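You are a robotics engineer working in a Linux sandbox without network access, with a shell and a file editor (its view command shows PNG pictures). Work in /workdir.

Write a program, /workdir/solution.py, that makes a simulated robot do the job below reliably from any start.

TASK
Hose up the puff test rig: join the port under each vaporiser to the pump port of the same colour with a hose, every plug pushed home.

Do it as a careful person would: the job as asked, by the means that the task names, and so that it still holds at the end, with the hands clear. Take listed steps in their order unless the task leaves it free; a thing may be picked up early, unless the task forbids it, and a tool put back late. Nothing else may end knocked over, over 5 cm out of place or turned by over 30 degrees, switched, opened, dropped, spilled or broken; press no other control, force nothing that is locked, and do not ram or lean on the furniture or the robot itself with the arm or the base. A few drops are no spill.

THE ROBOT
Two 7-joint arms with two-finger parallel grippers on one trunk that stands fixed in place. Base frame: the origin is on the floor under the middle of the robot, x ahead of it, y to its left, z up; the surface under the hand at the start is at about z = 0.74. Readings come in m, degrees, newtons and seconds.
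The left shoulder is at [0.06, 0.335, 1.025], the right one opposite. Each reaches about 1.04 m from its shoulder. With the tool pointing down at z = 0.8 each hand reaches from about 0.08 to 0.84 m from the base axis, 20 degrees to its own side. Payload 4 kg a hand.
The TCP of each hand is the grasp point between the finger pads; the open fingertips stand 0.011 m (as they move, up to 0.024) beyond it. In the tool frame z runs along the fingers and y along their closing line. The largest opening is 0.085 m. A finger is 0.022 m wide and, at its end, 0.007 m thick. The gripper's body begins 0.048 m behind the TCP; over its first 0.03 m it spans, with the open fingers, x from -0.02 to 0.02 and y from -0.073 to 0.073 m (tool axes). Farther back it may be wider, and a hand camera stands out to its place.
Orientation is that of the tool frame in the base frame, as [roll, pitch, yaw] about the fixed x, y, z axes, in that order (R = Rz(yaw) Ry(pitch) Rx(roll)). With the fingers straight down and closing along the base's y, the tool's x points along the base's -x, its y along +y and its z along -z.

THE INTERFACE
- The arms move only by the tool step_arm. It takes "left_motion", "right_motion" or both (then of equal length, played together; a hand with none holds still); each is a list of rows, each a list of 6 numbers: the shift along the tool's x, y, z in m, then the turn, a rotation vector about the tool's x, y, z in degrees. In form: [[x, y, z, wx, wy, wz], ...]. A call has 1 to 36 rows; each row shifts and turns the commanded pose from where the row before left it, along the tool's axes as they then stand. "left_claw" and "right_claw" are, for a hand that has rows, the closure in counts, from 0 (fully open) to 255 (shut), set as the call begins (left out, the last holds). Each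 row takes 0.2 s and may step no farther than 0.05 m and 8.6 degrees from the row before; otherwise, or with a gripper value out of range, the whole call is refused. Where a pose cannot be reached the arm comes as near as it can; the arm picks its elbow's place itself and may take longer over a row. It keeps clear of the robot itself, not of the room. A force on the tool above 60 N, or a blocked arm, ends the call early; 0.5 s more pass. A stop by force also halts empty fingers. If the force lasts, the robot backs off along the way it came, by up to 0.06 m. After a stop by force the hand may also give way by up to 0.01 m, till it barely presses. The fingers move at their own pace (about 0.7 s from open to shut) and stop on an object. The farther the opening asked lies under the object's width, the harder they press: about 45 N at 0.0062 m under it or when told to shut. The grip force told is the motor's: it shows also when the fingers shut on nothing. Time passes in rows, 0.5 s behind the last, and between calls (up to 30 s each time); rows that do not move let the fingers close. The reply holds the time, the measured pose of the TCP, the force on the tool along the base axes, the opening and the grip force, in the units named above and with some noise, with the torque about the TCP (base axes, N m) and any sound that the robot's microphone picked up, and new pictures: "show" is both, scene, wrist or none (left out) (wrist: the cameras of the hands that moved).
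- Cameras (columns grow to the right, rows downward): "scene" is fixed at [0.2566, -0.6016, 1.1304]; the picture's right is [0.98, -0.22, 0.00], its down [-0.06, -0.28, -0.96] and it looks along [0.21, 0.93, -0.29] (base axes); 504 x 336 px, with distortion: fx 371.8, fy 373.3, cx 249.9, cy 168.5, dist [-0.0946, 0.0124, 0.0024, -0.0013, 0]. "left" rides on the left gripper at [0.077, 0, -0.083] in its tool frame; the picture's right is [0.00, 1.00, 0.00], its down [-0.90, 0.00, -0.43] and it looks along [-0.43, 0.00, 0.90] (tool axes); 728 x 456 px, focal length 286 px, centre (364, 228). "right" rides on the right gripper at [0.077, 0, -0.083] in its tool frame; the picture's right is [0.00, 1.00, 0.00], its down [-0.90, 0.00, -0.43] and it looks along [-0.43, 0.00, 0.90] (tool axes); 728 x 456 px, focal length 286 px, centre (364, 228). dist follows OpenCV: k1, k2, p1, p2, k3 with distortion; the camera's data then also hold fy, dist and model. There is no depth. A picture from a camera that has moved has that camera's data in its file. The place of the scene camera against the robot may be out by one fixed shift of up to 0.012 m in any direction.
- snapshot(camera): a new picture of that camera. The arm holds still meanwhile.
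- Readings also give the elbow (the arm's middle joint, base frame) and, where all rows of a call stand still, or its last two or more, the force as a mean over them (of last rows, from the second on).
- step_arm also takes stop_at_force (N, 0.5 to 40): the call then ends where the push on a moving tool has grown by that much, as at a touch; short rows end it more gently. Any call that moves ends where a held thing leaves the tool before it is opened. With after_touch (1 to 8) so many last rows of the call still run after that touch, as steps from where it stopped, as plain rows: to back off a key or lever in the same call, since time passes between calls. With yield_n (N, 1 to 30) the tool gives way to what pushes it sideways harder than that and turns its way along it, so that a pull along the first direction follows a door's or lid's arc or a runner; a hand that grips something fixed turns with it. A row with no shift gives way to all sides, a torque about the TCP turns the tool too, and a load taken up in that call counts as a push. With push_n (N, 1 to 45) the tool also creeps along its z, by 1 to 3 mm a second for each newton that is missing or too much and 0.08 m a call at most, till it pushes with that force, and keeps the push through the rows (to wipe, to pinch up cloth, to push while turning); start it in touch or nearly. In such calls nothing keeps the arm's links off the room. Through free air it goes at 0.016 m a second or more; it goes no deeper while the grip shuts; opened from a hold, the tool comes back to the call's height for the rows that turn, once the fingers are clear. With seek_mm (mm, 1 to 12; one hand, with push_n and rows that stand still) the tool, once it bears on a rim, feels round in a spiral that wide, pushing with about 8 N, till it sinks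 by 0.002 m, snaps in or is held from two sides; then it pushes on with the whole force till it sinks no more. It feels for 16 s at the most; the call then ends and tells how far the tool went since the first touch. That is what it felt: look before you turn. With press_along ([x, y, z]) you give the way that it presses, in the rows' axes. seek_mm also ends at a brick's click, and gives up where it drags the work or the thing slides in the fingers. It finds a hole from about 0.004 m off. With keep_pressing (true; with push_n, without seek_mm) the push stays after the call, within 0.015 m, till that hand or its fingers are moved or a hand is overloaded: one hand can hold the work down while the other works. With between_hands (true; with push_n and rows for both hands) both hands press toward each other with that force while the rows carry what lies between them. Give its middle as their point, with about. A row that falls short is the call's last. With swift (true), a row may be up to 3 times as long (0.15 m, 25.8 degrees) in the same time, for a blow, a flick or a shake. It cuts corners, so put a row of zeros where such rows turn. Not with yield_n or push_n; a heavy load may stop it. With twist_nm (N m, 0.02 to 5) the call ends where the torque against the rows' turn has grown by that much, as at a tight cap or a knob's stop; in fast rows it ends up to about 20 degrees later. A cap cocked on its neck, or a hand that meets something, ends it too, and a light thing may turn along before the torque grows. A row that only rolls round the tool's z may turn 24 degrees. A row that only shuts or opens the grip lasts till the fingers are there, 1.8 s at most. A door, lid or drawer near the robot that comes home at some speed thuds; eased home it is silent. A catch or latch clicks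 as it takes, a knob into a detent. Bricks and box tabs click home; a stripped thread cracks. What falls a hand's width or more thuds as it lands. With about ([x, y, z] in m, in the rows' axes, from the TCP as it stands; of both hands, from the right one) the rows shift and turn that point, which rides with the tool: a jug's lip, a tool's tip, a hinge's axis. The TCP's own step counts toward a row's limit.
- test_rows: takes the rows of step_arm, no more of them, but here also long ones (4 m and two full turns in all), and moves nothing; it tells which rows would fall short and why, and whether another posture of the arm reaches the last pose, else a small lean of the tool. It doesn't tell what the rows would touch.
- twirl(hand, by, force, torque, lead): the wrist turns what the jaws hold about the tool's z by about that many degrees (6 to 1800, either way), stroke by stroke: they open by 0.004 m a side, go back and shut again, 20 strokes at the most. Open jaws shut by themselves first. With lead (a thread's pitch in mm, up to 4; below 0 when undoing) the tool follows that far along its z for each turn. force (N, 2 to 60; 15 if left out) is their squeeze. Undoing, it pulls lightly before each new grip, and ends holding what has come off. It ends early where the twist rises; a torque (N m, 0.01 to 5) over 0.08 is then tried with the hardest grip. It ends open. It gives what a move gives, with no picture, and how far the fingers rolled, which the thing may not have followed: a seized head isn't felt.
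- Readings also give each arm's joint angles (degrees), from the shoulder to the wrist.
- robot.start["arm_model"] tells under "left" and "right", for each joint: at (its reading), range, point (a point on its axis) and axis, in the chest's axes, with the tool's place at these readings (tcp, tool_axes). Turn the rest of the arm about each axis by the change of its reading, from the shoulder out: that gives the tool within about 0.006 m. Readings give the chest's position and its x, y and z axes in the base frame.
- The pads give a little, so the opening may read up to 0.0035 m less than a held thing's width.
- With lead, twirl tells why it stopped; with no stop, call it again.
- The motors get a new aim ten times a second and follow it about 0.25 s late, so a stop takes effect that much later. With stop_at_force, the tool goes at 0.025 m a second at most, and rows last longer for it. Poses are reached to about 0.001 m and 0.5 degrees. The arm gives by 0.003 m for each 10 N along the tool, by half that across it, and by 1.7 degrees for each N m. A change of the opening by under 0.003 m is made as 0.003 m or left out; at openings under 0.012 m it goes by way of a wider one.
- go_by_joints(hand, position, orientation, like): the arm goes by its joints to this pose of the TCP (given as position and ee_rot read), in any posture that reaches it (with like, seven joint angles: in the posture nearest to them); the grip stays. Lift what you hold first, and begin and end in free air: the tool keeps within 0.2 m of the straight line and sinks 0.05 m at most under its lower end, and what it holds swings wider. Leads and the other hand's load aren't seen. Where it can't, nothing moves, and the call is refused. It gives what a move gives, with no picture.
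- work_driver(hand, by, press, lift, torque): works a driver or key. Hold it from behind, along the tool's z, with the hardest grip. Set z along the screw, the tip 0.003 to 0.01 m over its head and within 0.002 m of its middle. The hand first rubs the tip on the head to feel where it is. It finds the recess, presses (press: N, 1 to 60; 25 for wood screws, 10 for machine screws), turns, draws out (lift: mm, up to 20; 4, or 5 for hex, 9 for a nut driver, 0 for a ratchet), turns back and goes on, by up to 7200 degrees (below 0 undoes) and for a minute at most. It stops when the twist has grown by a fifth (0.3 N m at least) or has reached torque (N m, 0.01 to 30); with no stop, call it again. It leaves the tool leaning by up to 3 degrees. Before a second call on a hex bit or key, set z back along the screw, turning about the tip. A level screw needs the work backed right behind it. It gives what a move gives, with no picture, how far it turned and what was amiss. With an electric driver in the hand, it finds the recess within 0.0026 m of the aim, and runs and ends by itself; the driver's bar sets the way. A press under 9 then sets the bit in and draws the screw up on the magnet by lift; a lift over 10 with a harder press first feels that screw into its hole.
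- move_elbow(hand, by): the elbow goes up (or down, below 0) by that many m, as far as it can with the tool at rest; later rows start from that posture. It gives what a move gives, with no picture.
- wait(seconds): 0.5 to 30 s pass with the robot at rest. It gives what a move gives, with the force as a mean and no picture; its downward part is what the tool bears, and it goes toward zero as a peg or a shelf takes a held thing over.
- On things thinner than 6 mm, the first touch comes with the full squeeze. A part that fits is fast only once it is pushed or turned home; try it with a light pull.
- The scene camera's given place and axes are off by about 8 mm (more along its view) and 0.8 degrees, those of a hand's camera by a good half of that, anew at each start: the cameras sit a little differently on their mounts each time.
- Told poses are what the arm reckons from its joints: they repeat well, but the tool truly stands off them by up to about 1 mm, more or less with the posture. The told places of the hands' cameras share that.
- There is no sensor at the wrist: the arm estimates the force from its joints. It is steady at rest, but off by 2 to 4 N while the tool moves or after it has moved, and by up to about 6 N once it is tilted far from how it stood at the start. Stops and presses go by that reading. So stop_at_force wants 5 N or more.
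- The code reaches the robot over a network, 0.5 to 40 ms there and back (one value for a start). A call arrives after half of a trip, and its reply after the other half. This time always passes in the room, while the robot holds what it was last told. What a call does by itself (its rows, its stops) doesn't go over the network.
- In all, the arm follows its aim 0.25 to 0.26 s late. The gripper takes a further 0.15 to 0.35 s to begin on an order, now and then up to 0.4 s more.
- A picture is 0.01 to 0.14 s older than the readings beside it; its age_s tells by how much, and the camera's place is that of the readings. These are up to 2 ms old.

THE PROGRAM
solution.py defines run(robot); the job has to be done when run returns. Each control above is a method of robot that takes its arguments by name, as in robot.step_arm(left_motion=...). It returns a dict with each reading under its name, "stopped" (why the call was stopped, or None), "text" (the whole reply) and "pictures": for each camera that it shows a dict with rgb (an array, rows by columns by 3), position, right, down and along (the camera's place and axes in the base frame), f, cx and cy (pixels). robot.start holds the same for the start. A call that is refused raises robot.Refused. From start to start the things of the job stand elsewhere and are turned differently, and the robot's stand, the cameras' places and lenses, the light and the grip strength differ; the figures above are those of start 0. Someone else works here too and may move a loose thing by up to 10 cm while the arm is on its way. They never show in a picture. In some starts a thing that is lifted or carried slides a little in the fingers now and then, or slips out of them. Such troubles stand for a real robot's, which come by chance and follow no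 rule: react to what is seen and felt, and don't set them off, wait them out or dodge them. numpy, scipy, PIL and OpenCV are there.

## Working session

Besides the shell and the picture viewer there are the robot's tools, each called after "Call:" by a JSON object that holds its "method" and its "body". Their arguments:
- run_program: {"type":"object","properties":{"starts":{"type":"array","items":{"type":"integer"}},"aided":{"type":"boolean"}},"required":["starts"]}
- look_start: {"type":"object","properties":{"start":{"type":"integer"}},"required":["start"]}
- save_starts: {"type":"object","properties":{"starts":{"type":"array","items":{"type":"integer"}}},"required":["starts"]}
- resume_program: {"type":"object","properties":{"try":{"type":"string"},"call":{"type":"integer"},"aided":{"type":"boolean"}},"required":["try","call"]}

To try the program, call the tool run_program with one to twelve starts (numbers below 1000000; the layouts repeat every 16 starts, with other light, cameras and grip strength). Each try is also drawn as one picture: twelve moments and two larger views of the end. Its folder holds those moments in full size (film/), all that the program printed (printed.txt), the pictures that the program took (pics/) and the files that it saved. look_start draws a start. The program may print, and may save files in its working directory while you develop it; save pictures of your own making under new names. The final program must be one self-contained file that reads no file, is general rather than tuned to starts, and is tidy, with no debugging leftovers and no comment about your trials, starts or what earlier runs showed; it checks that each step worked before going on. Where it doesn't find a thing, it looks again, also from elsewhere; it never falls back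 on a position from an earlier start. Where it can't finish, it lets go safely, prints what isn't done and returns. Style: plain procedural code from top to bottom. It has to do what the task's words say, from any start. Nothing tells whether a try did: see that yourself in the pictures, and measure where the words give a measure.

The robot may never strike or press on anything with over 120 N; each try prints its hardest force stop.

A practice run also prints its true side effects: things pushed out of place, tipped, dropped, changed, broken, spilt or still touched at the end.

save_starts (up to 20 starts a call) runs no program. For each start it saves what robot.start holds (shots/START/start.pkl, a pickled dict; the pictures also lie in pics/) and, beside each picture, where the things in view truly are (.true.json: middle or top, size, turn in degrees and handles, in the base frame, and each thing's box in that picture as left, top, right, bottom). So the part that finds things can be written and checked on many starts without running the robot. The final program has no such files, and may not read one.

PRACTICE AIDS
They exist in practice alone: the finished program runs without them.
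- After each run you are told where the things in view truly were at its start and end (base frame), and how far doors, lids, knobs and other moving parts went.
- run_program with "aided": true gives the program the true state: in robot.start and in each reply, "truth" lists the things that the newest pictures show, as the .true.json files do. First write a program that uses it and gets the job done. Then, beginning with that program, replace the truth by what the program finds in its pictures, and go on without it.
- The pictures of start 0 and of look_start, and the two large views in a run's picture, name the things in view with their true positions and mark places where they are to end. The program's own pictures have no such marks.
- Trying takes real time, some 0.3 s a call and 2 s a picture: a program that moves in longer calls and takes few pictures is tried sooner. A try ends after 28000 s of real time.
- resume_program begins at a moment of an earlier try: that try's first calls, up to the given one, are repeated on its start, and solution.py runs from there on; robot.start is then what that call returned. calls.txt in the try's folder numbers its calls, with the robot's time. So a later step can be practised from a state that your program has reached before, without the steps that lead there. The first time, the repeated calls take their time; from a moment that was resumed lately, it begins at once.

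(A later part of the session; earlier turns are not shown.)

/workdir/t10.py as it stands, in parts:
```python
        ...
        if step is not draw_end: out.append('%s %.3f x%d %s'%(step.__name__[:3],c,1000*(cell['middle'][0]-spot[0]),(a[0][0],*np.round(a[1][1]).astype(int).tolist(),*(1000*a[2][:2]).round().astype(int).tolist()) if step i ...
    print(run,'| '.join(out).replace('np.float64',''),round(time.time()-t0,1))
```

```bash
cd /workdir; python3 brief.py 025 x | sed 's/shove/sh/g; s/np.float64//g; s/{..heard[^}]*}//g'
```

```text
025_start37 
   @10 push_aside 0.1 [598. 336.] {push aside left [-29.   4.   0.] tilt 16 height 1.3 over -0.2} 
   @17 FIT {TEST DROP ['left']}  {drop job idle ['left']} <@44 6 plugs 0 pairs max 0> {other end [([55.0, -21.0], 91, (0.83)), ([15.0, -45.0], 91, (0.89)), ([-45.0, 27.0], 91, (0.77)), ([-33.0, -29.0], 87, (0.86))]} {PUT DOWN ['right']} 
   @49 FIT aiml1.8 r20:11.9!(23) shl20:10.8 shl24:12.0! 
   @97 FIT {TEST DROP ['right']} {drop job idle ['right']} <@126 5 plugs 0 pairs max 0> {other end [([12.0, -29.0], -95, (0.79)), ([-44.0, -50.0], -91, (0.77))]} [left [-2.  -0.3 -0.2] 90 0.0148] [right [-2.5 -0.2  0.6] 86 0.0148] l24:15.2!(21) r24:14.2!(23) 
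   @167 FIT {175 carry l  hand): the held thing left } {175 carry r  hand): the held thing left } {drop job idle ['left']} {PUT DOWN ['right']} 
   @184 FIT [left [-2.2 -0.   0.6] 92 0.0152] [right [-1.6 -0.4  2.7] 75 0.0148] {TEST DROP ['right']} {drop job idle ['right']} <@225 3 plugs 0 pairs max 0> {other end [([-15.0, -19.0], -59, (0.81))]} [left [-2.5  0.6  0.3] 89 0.0148] [right [-2.9 -0.1  2.1] 88 0.0133] Sl0:3.6-3.5 Sl4:9.6-3.5 l24:15.3!(21) shr20:9.1 shr24:11.3! 
   @279 FIT {TEST DROP ['left', 'right']}  {drop job idle ['left', 'right']} <@299 4 plugs 1 pairs max 4> 
   @300 FIT [left [-2.6 -0.2  0.6] 90 0.0152] l24:14.9!(23) shr20:10.1 shr24:11.5! <@349 2 plugs 0 pairs max 0> 
   @350 push_aside 0.43 [558. -84.] {push aside right [-16. -13.   0.] tilt 0 height 13.4 over 7.9} <@355 2 plugs 0 pairs max 0> 
   @356 push_aside 0.49 [558. -84.] {push aside right [-16. -14.   0.] tilt 0 height 11.8 over 6.4} <@361 2 plugs 0 pairs max 0> 
   @362 push_aside 0.55 [559. -86.] {push aside right [-16. -13.   0.] tilt 0 height 12.4 over 7.0} <@367 2 plugs 0 pairs max 0> 
   @368 push_aside 0.61 [558. -85.] {push aside right [-16. -13.   0.] tilt 0 height 9.6 over 4.1} 
   @375 FIT1 0.53 [553. -88.] <@389 1 plugs 0 pairs max 0> {other end [([-11.0, 22.0], 80, (0.79))]} {TEST DROP ['left']} {drop job idle ['left']} <@416 1 plugs 0 pairs max 0> {other end [([-13.0, 22.0], 81, (0.8))]} [right [-0.9  0.2  1.3] 94 0.0148] Sr0:0.7-0.7 Sr4:7.6-0.7 r20:12.8!(19) shl20:9.6 shl24:11.3!
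025_start43 
   @10 push_aside 0.1 [589. 269.] {push aside left [-29.  -2.   0.] tilt 8 height 1.4 over -0.2} 
   @17 FIT {TEST DROP ['left']}  {drop job idle ['left']} <@44 9 plugs 0 pairs max 0> {other end [([23.0, 31.0], 90, (0.79)), ([-67.0, 4.0], 89, (0.83)), ([-46.0, 22.0], 89, (0.79)), ([-40.0, -19.0], 92, (0.52))]} {52 carry l  hand): the held thing left } {52 carry r  hand): the held thing left } {drop job idle ['left']} {PUT DOWN ['right']} 
   @61 FIT [left [-2.3 -0.2 -0.1] 90 0.0151] l20:13.9!(18) r24:13.5!(22) 
   @102 FIT {TEST DROP ['right']} {drop job idle ['right']} <@131 5 plugs 0 pairs max 0> {other end [([40.0, -32.0], -91, (0.58)), ([20.0, -26.0], -94, (0.77))]} {PUT DOWN ['left']} 
   @136 push_aside 0.131 [492. -99.] {push aside right [13. 11.  0.] tilt 0 height 5.2 over -0.3} 
   @143 push_aside 0.131 [454. 326.] {push aside left [45.  3.  0.] tilt 0 height 9.8 over 4.3} 
   @150 FIT {PICK FAILED ['right']} 
   @158 push_aside 0.131 [493. 323.] {push aside left [-16.   5.   0.] tilt 0 height 5.7 over 0.2} 
   @165 FIT l24:14.5!(21) r20:13.1!(19) 
   @206 FIT {TEST DROP ['right']} {drop job idle ['right']} {lay out broke off} {PUT DOWN ['left']} <@248 5 plugs 2 pairs max 6> <@249 5 plugs 2 pairs max 4> <@250 5 plugs 2 pairs max 3> 
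   @251 push_aside 0.132 [ 419. -125.] {push aside right [-17.   1.   0.] tilt 0 height 9.7 over 4.2} <@258 5 plugs 2 pairs max 7> <@259 5 plugs 2 pairs max 7> <@260 5 plugs 2 pairs max 8> 
   @261 push_aside 0.192 [ 412. -124.] {push aside right [-17.   2.   0.] tilt 0 height 9.5 over 4.0} <@268 5 plugs 2 pairs max 5> <@269 5 plugs 2 pairs max 7> 
   @271 FIT {PICK FAILED ['right']} <@279 5 plugs 2 pairs max 6> <@280 5 plugs 2 pairs max 6> <@281 5 plugs 2 pairs max 5> 
   @282 push_aside 0.2 [ 428. -130.] {push aside right [-13.  -0.   0.] tilt 0 height 1.4 over -0.1} <@289 5 plugs 2 pairs max 5> <@290 5 plugs 2 pairs max 5> <@291 5 plugs 2 pairs max 7> 
   @292 push_aside 0.172 [ 404. -125.] {push aside right [-17.   3.   0.] tilt 0 height 12.2 over 6.7} <@297 5 plugs 2 pairs max 5> <@298 5 plugs 2 pairs max 6> <@299 5 plugs 2 pairs max 6> 
   @300 push_aside 0.232 [ 404. -125.] {push aside right [-17.   2.   0.] tilt 0 height 12.3 over 6.8} <@305 5 plugs 2 pairs max 7> <@306 5 plugs 2 pairs max 8> <@307 5 plugs 2 pairs max 7> 
   @308 FIT1 0.232 [434. 305.] <@322 2 plugs 0 pairs max 0> {other end [([-65.0, 3.0], -98, (0.72)), ([19.0, -22.0], -100, (0.64))]} [left [ 0.1 -0.6  0.1] 94 0.0133] {no aim left 2} Sl0:1.6-1.5 Sl4:7.1-1.5 shl20:13.1! shr20:13.2! 
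   @381 push_aside 0.282 [ 404. -125.] {push aside right [17. -2.  0.] tilt 0 height 1.8 over 0.4} 
   @388 push_aside 0.1 [611. 257.] {push aside left [-14.  51.   0.] tilt 24 height 35.8 over 27.5} 
   @393 FIT {TEST DROP ['left', 'right']}  {drop job idle ['left', 'right']} 
   @413 push_aside 0.16 [611. 257.] {push aside left [-14.  51.   0.] tilt 24 height 34.6 over 26.3} 
   @418 FIT1 0.231 [ 584. -141.] <@432 2 plugs 0 pairs max 0> {other end [([12.0, 26.0], 108, (0.77))]} [left [-3.  -0.7  1.3] 91 0.0128] r20:12.9!(19) shl20:9.9 shl24:11.7! 
   @479 push_aside 0.22 [611. 257.] {push aside left [-15.  51.   0.] tilt 24 height 40.9 over 32.5} 
   @484 push_aside 0.28 [611. 257.] {push aside left [-14.  51.   0.] tilt 24 height 38.6 over 30.3}
025_start44 
   @10 push_aside 0.1 [ 544. -282.] {push aside right [-29.  -3.   0.] tilt 8 height 1.6 over 0.1} 
   @17 FIT {TEST DROP ['left']}  {drop job idle ['left']} <@44 7 plugs 0 pairs max 0> {other end [([17.0, -60.0], 73, (0.88)), ([-2.0, 24.0], 89, (0.86)), ([-19.0, 51.0], 85, (0.83))]} Sr0:1.5-1.6 Sr4:7.7-1.6 l20:14.3!(19) shr20:12.4! 
   @96 FIT {TEST DROP ['right']} {drop job idle ['right']} <@125 4 plugs 0 pairs max 0> {other end [([-59.0, 19.0], -94, (0.88)), ([14.0, -27.0], -89, (0.86))]} [left [-0.   1.6 -0.1] 95 0.0133] [right [-1.1  0.4  0.4] 95 0.0128] l24:13.1!(20) shr20:10.4 shr24:12.4! 
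   @173 FIT aimr1.8 {TEST DROP ['right']} {drop job idle ['right']} <@214 4 plugs 0 pairs max 0> {other end [([12.0, -25.0], -95, (0.8))]} [right [-1.1 -0.4  1.6] 85 0.0133] l24:13.9!(20) shr20:10.5 shr24:13.1! 
   @262 FIT {271 carry l  hand): the held thing left } {271 carry r  hand): the held thing left } {drop job idle ['left']} {PUT DOWN ['right']} 
   @280 FIT {TEST DROP ['left', 'right']}  {drop job idle ['left', 'right']} 
   @300 FIT [left [ 0.8  0.7 -0.1] 103 0.0133] {317 press l  hand): the held thing left } {drop job idle ['left']} <@331 2 plugs 0 pairs max 0> {other end [([-13.0, 20.0], 81, (0.86))]} {TEST DROP ['left']} {drop job idle ['left']} <@358 2 plugs 0 pairs max 0> {other end [([36.0, 19.0], 100, (0.85))]} [right [-1.5 -0.2 -0.7] 94 0.0133] l20:13.8!(19) shr20:11.5! 
   @404 FIT1 0.531 [517. 82.] {PICK FAILED ['left']} 
   @409 push_aside 0.401 [518. 82.] {push aside left [-6. 16.  0.] tilt 0 height 5.2 over -0.3} 
   @416 push_aside 0.467 [491. 119.] {push aside left [-31.  27.   0.] tilt 0 height 1.1 over -0.4} 
   @423 push_aside 0.131 [461. 149.] {push aside left [-15.   7.   0.] tilt 0 height 8.5 over 3.1} 
   @430 push_aside 0.191 [458. 152.] {push aside left [-16.   5.   0.] tilt 0 height 6.0 over 0.6} 
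   @437 FIT1 0.231 [450. 155.] <@451 1 plugs 0 pairs max 0> {other end [([22.0, -22.0], -90, (0.87))]} [left [-0.5  1.1 -0.1] 94 0.0148] l20:13.5!(16) r24:13.3!(22)
```

```bash
cd /workdir; awk '$1==234{p=1} $1==248{exit} p' runs/025_start43/dbg.txt | cut -c1-200; for a in 025_start37:175 025_start43:52 025_start44:271 023_start18:69; do r=${a%:*}; i=${a#*:}; echo $a; awk -v i=$i '$1>=i-2 && $1<=i && $1+0>0' runs/$r/dbg.txt | cut -c1-150; done
```

```text
234 carry r 0.6133 0.0196 0.8131 | -179.7 19.8 -179.6 F -0.1 0.0 0.3 w 0.0 t 539.0 
235 plug_in l 0.6065 0.2284 0.8078 | -179.8 22.7 -179.6 F 41.0 -1.4 -19.1 w 0.0148 t 541.3 
235 plug_in r 0.5879 0.0203 0.8133 | -179.7 19.8 -179.6 F 0.4 -1.1 -0.5 w 0.0 t 541.3 
236 drop_job l 0.6064 0.2285 0.8079 | -179.8 22.7 -179.6 F 40.78 -1.28 -18.86 w 0.0148 t 542.8 
236 drop_job r 0.5879 0.0201 0.8133 | -179.7 19.8 -179.6 F 0.43 -1.18 -0.45 w 0.0 t 542.8 
NOTE drop job idle ['right']
237 drop_job r 0.5877 0.0201 0.8135 | -179.7 20.2 -179.6 F -0.31 -0.47 -1.67 w 0.0219 t 544.7 
238 rise r 0.5879 0.0197 0.9266 | -179.7 20.2 -179.6 F 0.5 0.4 -1.6 w 0.0219 t 546.2 
239 drop_job r 0.4863 -0.2296 1.0038 | 179.7 9.8 149.5 F -0.3 -0.9 -1.3 w 0.0219 t 548.1 
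240 lay_out r 0.4891 -0.3779 1.0055 | -179.5 9.9 150.4 F -0.8 0.0 0.4 w 0.0219 t 550.2 
241 lay_out l 0.6051 0.2293 0.8118 | -179.9 22.6 -179.7 F -1.2 2.0 3.7 w 0.0 t 551.3 row 1 (left hand): the force on the too
NOTE lay out broke off
242 rise l 0.6042 0.2289 0.8542 | -179.9 22.4 -179.7 F -0.9 0.6 0.9 w 0.0 t 552.2 
243 put_down l 0.4829 0.2662 0.8555 | -179.8 20.1 -96.0 F 0.3 0.4 0.8 w 0.0 t 555.4 
PUT DOWN ['left']
244 put_down l 0.4821 0.2665 0.7951 | 180.0 20.2 -96.5 F 0.4 -0.1 2.1 w 0.0 t 556.5 
245 put_down l 0.4826 0.2677 0.7679 | -179.9 19.7 -96.5 F 0.2 -0.3 1.3 w 0.0 t 558.2 
246 put_down l 0.4826 0.2677 0.7679 | -179.9 19.7 -96.5 F 0.17 -0.3 1.25 w 0.0201 t 560.1 
247 rise l 0.4829 0.2675 0.9256 | -179.9 19.7 -96.5 F 0.0 -0.2 0.2 w 0.0201 t 562.5 
025_start37:175
173 pick l 0.4298 0.2935 0.7664 | -179.9 20.0 -90.8 F -1.6 3.0 1.3 w 0.0198 t 418.9 
173 pick r 0.4397 -0.1166 0.7664 | 179.8 20.2 90.6 F -1.9 -2.1 1.4 w 0.0198 t 418.9 
174 pick l 0.43 0.2934 0.7676 | -179.9 20.0 -90.8 F -1.63 2.39 1.8 w 0.0152 t 420.8 
174 pick r 0.4397 -0.1152 0.7668 | 179.8 20.2 90.6 F -1.87 -1.97 1.92 w 0.0148 t 420.8 
175 carry l 0.4306 0.2899 0.7926 | -179.7 19.9 -88.7 F -0.8 1.7 0.2 w 0.0 t 421.9 row 3 (left hand): the held thing left 
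175 carry r 0.4398 -0.1135 0.7924 | -179.9 19.9 91.6 F -1.3 -2.8 -1.0 w 0.0148 t 421.9 row 3 (left hand): the held thing left 
025_start43:52
50 pick l 0.5305 0.32 0.7667 | -179.7 19.7 -89.6 F 0.72 1.18 1.52 w 0.0148 t 139.5 
51 carry l 0.5305 0.3163 0.7917 | 179.9 20.2 -89.8 F -0.2 -0.4 0.6 w 0.0148 t 140.6 
51 carry r 0.5079 -0.0844 0.7907 | -179.9 20.0 90.1 F -3.2 -2.5 -0.7 w 0.0148 t 140.6 
52 carry l 0.5201 0.3143 0.7988 | 179.9 20.2 -89.8 F 0.54 0.29 1.0 w 0.0 t 142.0 row 3 (left hand): the held thing left 
52 carry r 0.5198 -0.0815 0.7984 | 180.0 19.9 90.1 F -3.66 -1.17 -2.74 w 0.0148 t 142.0 row 3 (left hand): the held thing left 
025_start44:271
269 pick l 0.4129 0.2377 0.7672 | -179.9 20.1 -95.0 F 0.05 0.15 1.28 w 0.0148 t 652.4 
269 pick r 0.3769 -0.1673 0.7665 | -180.0 20.2 85.9 F 0.19 0.33 0.48 w 0.0148 t 652.4 
270 carry l 0.4119 0.2355 0.7916 | -179.8 20.0 -95.5 F 1.5 -0.9 -0.6 w 0.0148 t 653.6 
270 carry r 0.3762 -0.1651 0.7921 | 179.9 19.9 85.9 F 1.2 1.0 -2.1 w 0.0148 t 653.6 
271 carry l 0.3784 0.2323 0.7992 | 179.9 19.9 -90.3 F 1.9 1.7 -0.1 w 0.0 t 655.5 row 4 (left hand): the held thing left 
271 carry r 0.378 -0.163 0.7981 | 179.9 19.8 89.6 F 0.2 0.1 -2.2 w 0.0148 t 655.5 row 4 (left hand): the held thing left 
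023_start18:69
67 carry l 0.4289 0.316 0.799 | 179.8 19.7 -90.1 F -0.53 0.62 -1.13 w 0.0147 t 137.4 
67 carry r 0.4284 -0.0795 0.7986 | -180.0 19.7 90.1 F -1.41 -1.1 -0.93 w 0.0152 t 137.4 
68 stretch l 0.4298 0.3261 0.799 | 179.8 19.6 -90.1 F -1.0 -2.6 0.6 w 0.0147 t 139.0 row 5 (right hand): the force on the to
68 stretch r 0.4289 -0.0886 0.7989 | 179.9 19.2 90.2 F -3.9 0.9 -1.0 w 0.0152 t 139.0 row 5 (right hand): the force on the to
69 carry l 0.4284 0.3007 0.8587 | 179.8 20.1 -90.2 F -1.7 0.6 -0.6 w 0.0147 t 140.0 row 3 (right hand): the held thing left
69 carry r 0.4287 -0.0632 0.8589 | -180.0 20.2 89.9 F -1.5 -0.7 -1.6 w 0.0 t 140.0 row 3 (right hand): the held thing left
```

```bash
cd /workdir && wc -l sol.py && cat build.sh && sed -n 1,330p sol.py
```

```text
1035 sol.py
#!/bin/bash
# build.sh final | build.sh [extra.py ...]
if [ "$1" = final ]; then grep -v -E '^\s*dbg' sol.py > solution.py
else (cat dev.py; sed 's/^def run(robot):/def main(robot):/' sol.py; echo 'def run(robot): dev_run(main, robot)'; cat /dev/null "$@") > solution.py; fi
python3 -m py_compile solution.py
"""Hoses up the puff test rig: joins each vaporiser's port to the pump port of the same colour.

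The hand cameras find the ports and the loose hoses. Each hose is taken by its two plugs, one in each hand,
and both are set into their bores and pushed till they snap. Lengths are in m, angles in degrees, forces in N.
"""
from itertools import product

import cv2
import numpy as np
from scipy.ndimage import map_coordinates
from scipy.optimize import least_squares, linear_sum_assignment, minimize
from scipy.spatial import KDTree
from scipy.spatial.transform import Rotation as Rot

TABLE = 0.74
PORT_HEIGHT, PORT_PITCH = 0.045, 0.036
BODY, TIP, FERRULE = 0.024, 0.012, 0.009        # lengths of a plug's parts
FLATS, CORNERS = 0.013, 0.015                   # widths of its hexagonal body
HOSE = 0.40                                     # length of a hose between its plugs
SPAN = 0.438                                    # from plug centre to plug centre when it is taut
FINGER = 0.0235                                 # how far the ends of nearly shut fingers stand beyond the TCP
ASTRIDE = 0.0205                                # opening in which the fingers pass over a plug
LEAN = 20.0                                     # how far the fingers point toward the tip of a held plug
SET_BACK = 0.0045                               # how far behind its centre a plug is held
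PIXEL = 0.001                                   # size of a pixel in the maps of the table
SIDE = {'left': 1, 'right': -1}
OTHER = {'left': 'right', 'right': 'left'}
AHEAD, UP = np.array([1.0, 0.0, 0.0]), np.array([0.0, 0.0, 1.0])
DOWN = np.diag([-1.0, 1.0, -1.0])
EDGE = np.array([-0.011, 0, FINGER - 0.008])    # the point of the fingers' front edge that shoves a plug


# Geometry

def heading(yaw):
    yaw = np.radians(yaw)
    return np.stack([np.cos(yaw), np.sin(yaw), np.zeros_like(yaw)], -1)


def angle_gap(a, b):
    return np.abs((a - b + 180) % 360 - 180)


def near(point, others, reach):
    return any(np.linalg.norm((point - other)[:2]) < reach for other in others)


def in_frame(points, origin, yaw):
    """Points as level distances along and across a heading."""
    return (points[:, :2] - origin[:2]) @ np.array([heading(yaw)[:2], heading(yaw + 90)[:2]]).T


def tool_axes(yaw=0.0, lean=0.0, roll=0.0):
    """Axes of a tool that points down and, by the lean, toward the heading yaw."""
    return Rot.from_euler('ZXY', [yaw, roll, -lean], degrees=True).as_matrix() @ DOWN


def reachable_yaw(hand, yaw):
    """The same yaw, counted on past a half turn the way that this hand's wrist can go."""
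    return SIDE[hand] * ((SIDE[hand] * yaw + 45) % 360 - 45)


def angles_of(hand, axes):
    yaw, roll, pitch = Rot.from_matrix(axes @ DOWN).as_euler('ZXY', degrees=True)
    return np.array([reachable_yaw(hand, yaw), -pitch, roll])


def pose_of(cell, hand):
    return np.array(cell['now'][hand + '_position']), Rot.from_euler('xyz', cell['now'][hand + '_ee_rot'], degrees=True).as_matrix()


def height_of(cell, hand):
    """How far the lowest corner of the fingers is over the table."""
    position, axes = pose_of(cell, hand)
    return position[2] + FINGER * axes[2, 2] - 0.011 * abs(axes[2, 0]) - TABLE


def holds(cell, hand):
    return FLATS - 0.0015 < cell['now'][hand + '_grip_width'] < CORNERS + 0.0015


# Moving

def play(cell, rows, still=2, show='none', **options):
    """Plays each hand's rows and some that stand still, in as many calls as it takes."""
    rows = {hand: [[float(v) for v in row] for row in motion] + [[0.0] * 6] * still for hand, motion in rows.items()}
    count = len(next(iter(rows.values())))
    for first in range(0, count, 36):
        motions = {hand + '_motion': motion[first:first + 36] for hand, motion in rows.items()}
        cell['now'] = cell['robot'].step_arm(show=show if first + 36 >= count else 'none', **motions, **options)
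        if cell['now']['stopped']:
            break
    return cell['now']


def go(cell, goals, step=0.04, **options):
    """Moves the hands straight to their goals, each a position and angles (yaw, lean, roll)."""
    ways, count = {}, 1
    for hand, (position, angles) in goals.items():
        start, axes = pose_of(cell, hand)
        ways[hand] = np.r_[start, angles_of(hand, axes)], np.r_[position, reachable_yaw(hand, angles[0]), angles[1:]]
        change = ways[hand][1] - ways[hand][0]
        count = max(count, np.linalg.norm(change[:3]) / step, np.linalg.norm(change[3:]) / 6.5)
    rows = {}
    for hand, way in ways.items():
        poses = [(pose[:3], tool_axes(*pose[3:])) for pose in np.linspace(*way, int(np.ceil(count)) + 1)]
        rows[hand] = [np.r_[a.T @ (q - p), Rot.from_matrix(a.T @ b).as_rotvec(degrees=True)] for (p, a), (q, b) in zip(poses, poses[1:])]
    return play(cell, rows, **options)


def nudge(cell, shifts, step=0.04, **options):
    """Shifts the hands along the base axes without turning them."""
    count = max(1, int(np.ceil(max(np.linalg.norm(shift) for shift in shifts.values()) / step)))
    return play(cell, {hand: [np.r_[pose_of(cell, hand)[1].T @ shift / count, 0, 0, 0]] * count for hand, shift in shifts.items()}, **options)


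def claws(hands, opening):
    return {hand + '_claw': int(round(np.interp(opening, [0, 0.0257, 0.085], [255, 180, 0]))) for hand in hands}


def grip(cell, hands, opening):
    play(cell, {hand: [] for hand in hands}, still=5, **claws(hands, opening))


def rise(cell, hands, height=0.16):
    nudge(cell, {hand: UP * max(0.001, height - height_of(cell, hand)) for hand in hands}, step=0.03, still=0)


def stand_by(cell, busy, apart=0.3):
    """Goals that keep a hand with nothing to do out of the other's way."""
    return {hand: (cell['middle'] + [-0.15, side * apart, 0.22], (side * 30, 10, 0))
            for hand, side in SIDE.items() if hand not in busy and not holds(cell, hand)}


def joint_angles_for(robot, hand, position, axes):
    """Joint angles that put the tool at a pose with the elbow up and the wrist free to turn outward."""
    model, usual = robot.start['arm_model'][hand], np.array([0, 40, -30, 100, 30, 40, 120.0])
    angles = usual.copy()
    for _ in range(40):
        turned, shifted, points, shafts = np.eye(3), np.array(robot.start['chest position'], float), [], []
        for zero, point, axis, angle in zip(model['at'], model['point'], model['axis'], angles):
            points.append(turned @ point + shifted)
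            shafts.append(turned @ axis)
            turn = Rot.from_rotvec((angle - zero) * np.array(axis), degrees=True).as_matrix()
            turned, shifted = turned @ turn, turned @ (point - turn @ point) + shifted
        tcp = turned @ model['tcp'] + shifted
        miss = np.r_[position - tcp, 0.3 * Rot.from_matrix(axes @ np.array(model['tool_axes']) @ turned.T).as_rotvec()]
        slopes = np.vstack([np.cross(shafts, tcp - np.array(points)).T, 0.3 * np.array(shafts).T])
        inverse = slopes.T @ np.linalg.inv(slopes @ slopes.T + 1e-4 * np.eye(6))
        change = inverse @ miss + (np.eye(7) - inverse @ slopes)[:, 2] * 0.3 * np.radians(usual[2] - angles[2])
        angles += np.degrees(change) / max(1, np.abs(change).max() / 0.3)
    return angles


def ready_posture(cell):
    """Brings both arms into their working posture; one that the other is in the way of goes second."""
    robot, waiting = cell['robot'], ['right', 'left']
    for hand in waiting * 2:
        position, axes = np.array([0.45, 0.03 + SIDE[hand] * 0.19, 1.0]), tool_axes(SIDE[hand] * 15, 15)
        if hand in waiting:
            try:
                cell['now'] = robot.go_by_joints(hand=hand, position=position.tolist(), like=joint_angles_for(robot, hand, position, axes).tolist(),
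                                                 orientation=Rot.from_matrix(axes).as_euler('xyz', degrees=True).tolist())
            except robot.Refused:
                continue
            if not cell['now']['stopped']:
                waiting.remove(hand)
    return not waiting


# Pictures

def camera(picture, mount=np.zeros(6)):
    """A picture with its camera's place, corrected by how the camera is turned and shifted on its mount."""
    axes = np.array([picture['right'], picture['down'], picture['along']], float).T
    return {'rgb': picture['rgb'], 'at': picture['position'] + axes @ mount[3:], 'axes': axes @ Rot.from_rotvec(mount[:3]).as_matrix(),
            'f': picture['f'], 'centre': np.array([picture['cx'], picture['cy']]) - 0.5}


def hand_camera(cell, hand):
    return camera(cell['now']['pictures'][hand], cell['mount'][hand])


def project(cam, points):
    local = (np.asarray(points) - cam['at']) @ cam['axes']
    return cam['centre'] + cam['f'] * local[..., :2] / np.maximum(local[..., 2:], 1e-3)


def on_level(cam, pixel, z):
    ray = cam['axes'] @ [*((pixel - cam['centre']) / cam['f']), 1]
    return cam['at'] + ray * (z - cam['at'][2]) / min(ray[2], -1e-3)


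def sample(image, pixels):
    return map_coordinates(image, [pixels[..., 1].ravel(), pixels[..., 0].ravel()], order=1, mode='nearest').reshape(pixels.shape[:-1])


def map_value(view, name, points):
    return sample(view[name], (points[..., :2] - view['origin']) / PIXEL)


# Finding the rig

def find_ports(cam):
    """The empty ports in a picture: coloured discs with a dark bore."""
    hsv = cv2.cvtColor(cv2.GaussianBlur(cam['rgb'].astype(np.float32) / 255, (0, 0), 0.7), cv2.COLOR_RGB2HSV)
    chroma = hsv[..., 1] * hsv[..., 2]
    ports = []
    for least in (0.4, 0.52, 0.3):
        mask = ((hsv[..., 1] > least) & (chroma > 0.25 * least)).astype(np.uint8)
        for contour in cv2.findContours(mask, cv2.RETR_LIST, cv2.CHAIN_APPROX_NONE)[0]:
            if not 24 < len(contour) < 400:
                continue
            (u, v), (a, b), angle = cv2.fitEllipse(contour)
            if not a > max(7, 0.3 * b) or abs(cv2.contourArea(contour) / (np.pi * a * b / 4) - 1) > 0.025:
                continue
            if near(np.array([u, v]), [port['pixel'] for port in ports], a / 2):
                continue
            box = np.s_[max(0, int(v - b / 2)):int(v + b / 2) + 2, max(0, int(u - b / 2)):int(u + b / 2) + 2]
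            vv, uu = np.indices(mask.shape)[(slice(None), *box)]
            c, s, _ = heading(angle)
            radius = 2 * np.hypot(((uu - u) * c + (vv - v) * s) / a, ((vv - v) * c - (uu - u) * s) / b)
            ring, bore = (radius > 0.55) & (radius < 0.85), radius < 0.22
            if not bore.any() or mask[box][ring].mean() < 0.9:
                continue
            colour = np.median(chroma[box][ring])
            if np.median(chroma[box][bore]) > 0.7 * colour or np.median(hsv[box][..., 2][bore]) > np.median(hsv[box][..., 2][ring]):
                continue
            weight = np.clip((0.85 * colour - chroma[box]) / (0.5 * colour), 0, 1) * (radius < 0.55)
            pixel = np.array([(weight * uu).sum(), (weight * vv).sum()]) / weight.sum()
            hue = np.degrees(np.angle(np.exp(1j * np.radians(hsv[box][..., 0][ring])).mean())) % 360
            ports.append({'pixel': pixel, 'hue': hue, 'at': on_level(cam, pixel, TABLE + PORT_HEIGHT)})
    return ports


def find_rows(cam):
    """Rows of five evenly spaced ports of five colours."""
    ports = find_ports(cam)
    spots = np.array([port['at'] for port in ports])
    rows = []
    for first, last in product(spots, spots):
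        step = (last - first) / 4
        if step[1] > 0 and abs(np.linalg.norm(step) / PORT_PITCH - 1) < 0.2:
            gaps = np.linalg.norm(first + np.arange(5)[:, None, None] * step - spots, axis=2)
            hues = np.array([ports[i]['hue'] for i in gaps.argmin(1)])
            if gaps.min(1).max() < 0.005 and np.sort(angle_gap(hues[:, None], hues), 1)[:, 1].min() > 20:
                rows.append({'ports': spots[gaps.argmin(1)], 'hues': hues})
    return rows


def row_ports(x, y, z, yaw, pitch):
    return [x, y, z] + np.outer(np.arange(5) - 2, heading(np.degrees(yaw) + 90)) * pitch


def fit_row(pictures, row):
    """The row's place and the camera's seat on its mount that agree best with all the pictures; None if they do not agree."""
    seen = []
    for picture in pictures:
        for port in find_ports(camera(picture)):
            i = angle_gap(row['hues'], port['hue']).argmin()
            if angle_gap(row['hues'][i], port['hue']) < 20 and np.linalg.norm(port['at'] - row['ports'][i]) < 0.05:
                seen.append((picture, i, port['pixel']))

    def misses(x):
        ports = row_ports(*x[6:])
        return np.concatenate([project(camera(picture, x[:6]), ports[i]) - pixel for picture, i, pixel in seen] + [x[:6] / 0.02])

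    step = (row['ports'][4] - row['ports'][0]) / 4
    guess = np.r_[np.zeros(6), row['ports'].mean(0), np.arctan2(-step[0], step[1]), np.linalg.norm(step)]
    fit = least_squares(misses, guess, loss='soft_l1', f_scale=0.5, x_scale=0.01)
    dbg('survey', len(seen), round(np.sqrt(np.mean(fit.fun ** 2)), 2), fit.x[6:].round(4))
    if len(seen) < 12 or np.percentile(np.abs(fit.fun), 80) > 1.0:
        return None
    return {'mount': fit.x[:6], 'ports': row_ports(*fit.x[6:]), 'yaw': np.degrees(fit.x[9]), 'hues': row['hues']}


def survey_rig(cell, rows, farther):
    """Views each row from six sides with the hand that will serve it; tells whether that fixed the ports' places."""
    sides = [(0.06, 0.09, 0, 40, 0), (0.05, 0.06, 45, 20, 0), (0.05, 0.07, 20, 5, 20),
             (0.04, 0.08, 15, -10, 0), (0.05, 0.06, -20, 15, -15), (0.045, 0.04, 5, 20, 0)]
    pictures = []
    for back, up, yaw, lean, roll in sides:
        goals = {hand: (rows[hand]['ports'][2] + [-back - farther, side * 0.03, up + farther], (side * yaw, lean, -side * roll))
                 for hand, side in SIDE.items()}
        pictures.append(go(cell, goals, show='wrist')['pictures'])
    rows = {hand: fit_row([pair[hand] for pair in pictures], rows[hand]) for hand in SIDE}
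    if not all(rows.values()):
        return False
    plate, block = ((-0.003, -0.112, -0.045), (0.1, 0.112, -0.042)), ((0, -0.097, -0.045), (0.1, 0.097, 0.021))
    top = (0.013, -0.097, 0), (0.1, 0.097, 0.125)
    cell['boxes'] = [(row['ports'][2].copy(), Rot.from_euler('z', row['yaw'], degrees=True).as_matrix(), np.array(low), np.array(high))
                     for row in rows.values() for low, high in (plate, block, top)]
    cell['rows'], cell['mount'] = rows, {hand: row['mount'] for hand, row in rows.items()}
    cell['middle'] = np.mean([row['ports'][2] for row in rows.values()], 0)
    dbg_cell(cell)
    return True


def find_rig(cell):
    """Looks from one place after another till both rows of ports are found and surveyed; each hand gets the row on its side."""
    rows = []
    for i, (x, y, lean) in enumerate([(0.46, 0.06, 35), (0.44, -0.04, 42), (0.44, 0.16, 42), (0.36, 0.06, 30), (0.48, 0.06, 45)] * 2):
        now = go(cell, {hand: ([x, y + side * 0.14, 0.94], (0, lean, 0)) for hand, side in SIDE.items()}, show='wrist', **claws(SIDE, 0.085))
        for hand in SIDE:
            for row in find_rows(camera(now['pictures'][hand])):
                if not near(row['ports'][2], [other['ports'][2] for other in rows], 0.1):
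                    rows.append(row)
        if len(rows) == 2 and survey_rig(cell, dict(zip(SIDE, sorted(rows, key=lambda row: -row['ports'][2, 1]))), 0.002 * i):
            return True
        if len(rows) >= 2:
            rows = []
    return False


# Finding the hoses

def top_view(cell, cam, centre, half):
    """A picture as a map of the table: how much lighter than the table each spot is, and which spots it shows."""
    origin, level = centre[:2] - half, TABLE + 0.004
    xs, ys = (origin[i] + np.arange(int(2 * half[i] / PIXEL)) * PIXEL for i in (0, 1))
    uv = project(cam, np.stack([*np.meshgrid(xs, ys), np.full((len(ys), len(xs)), level)], -1)).astype(np.float32)
    grey = cam['rgb'].astype(np.float32).mean(2)
    flat = cv2.remap(grey, uv[..., 0], uv[..., 1], cv2.INTER_LINEAR, borderMode=cv2.BORDER_REPLICATE)
    known = ((uv > 0) & (uv < grey.shape[::-1])).all(2).astype(np.uint8)
    for middle, axes, low, high in cell['boxes']:
        corners = middle + np.array(list(product(*zip(low, high)))) @ axes.T
        rays = corners - cam['at']
        hidden = np.vstack([corners, cam['at'] + rays * (level - cam['at'][2]) / np.minimum(rays[:, 2:], -0.02)])
        cv2.fillConvexPoly(known, cv2.convexHull(((hidden[:, :2] - origin) / PIXEL).astype(np.int32)), 0)
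    usual = np.median(flat[known > 0]) if known.any() else 128.0
```

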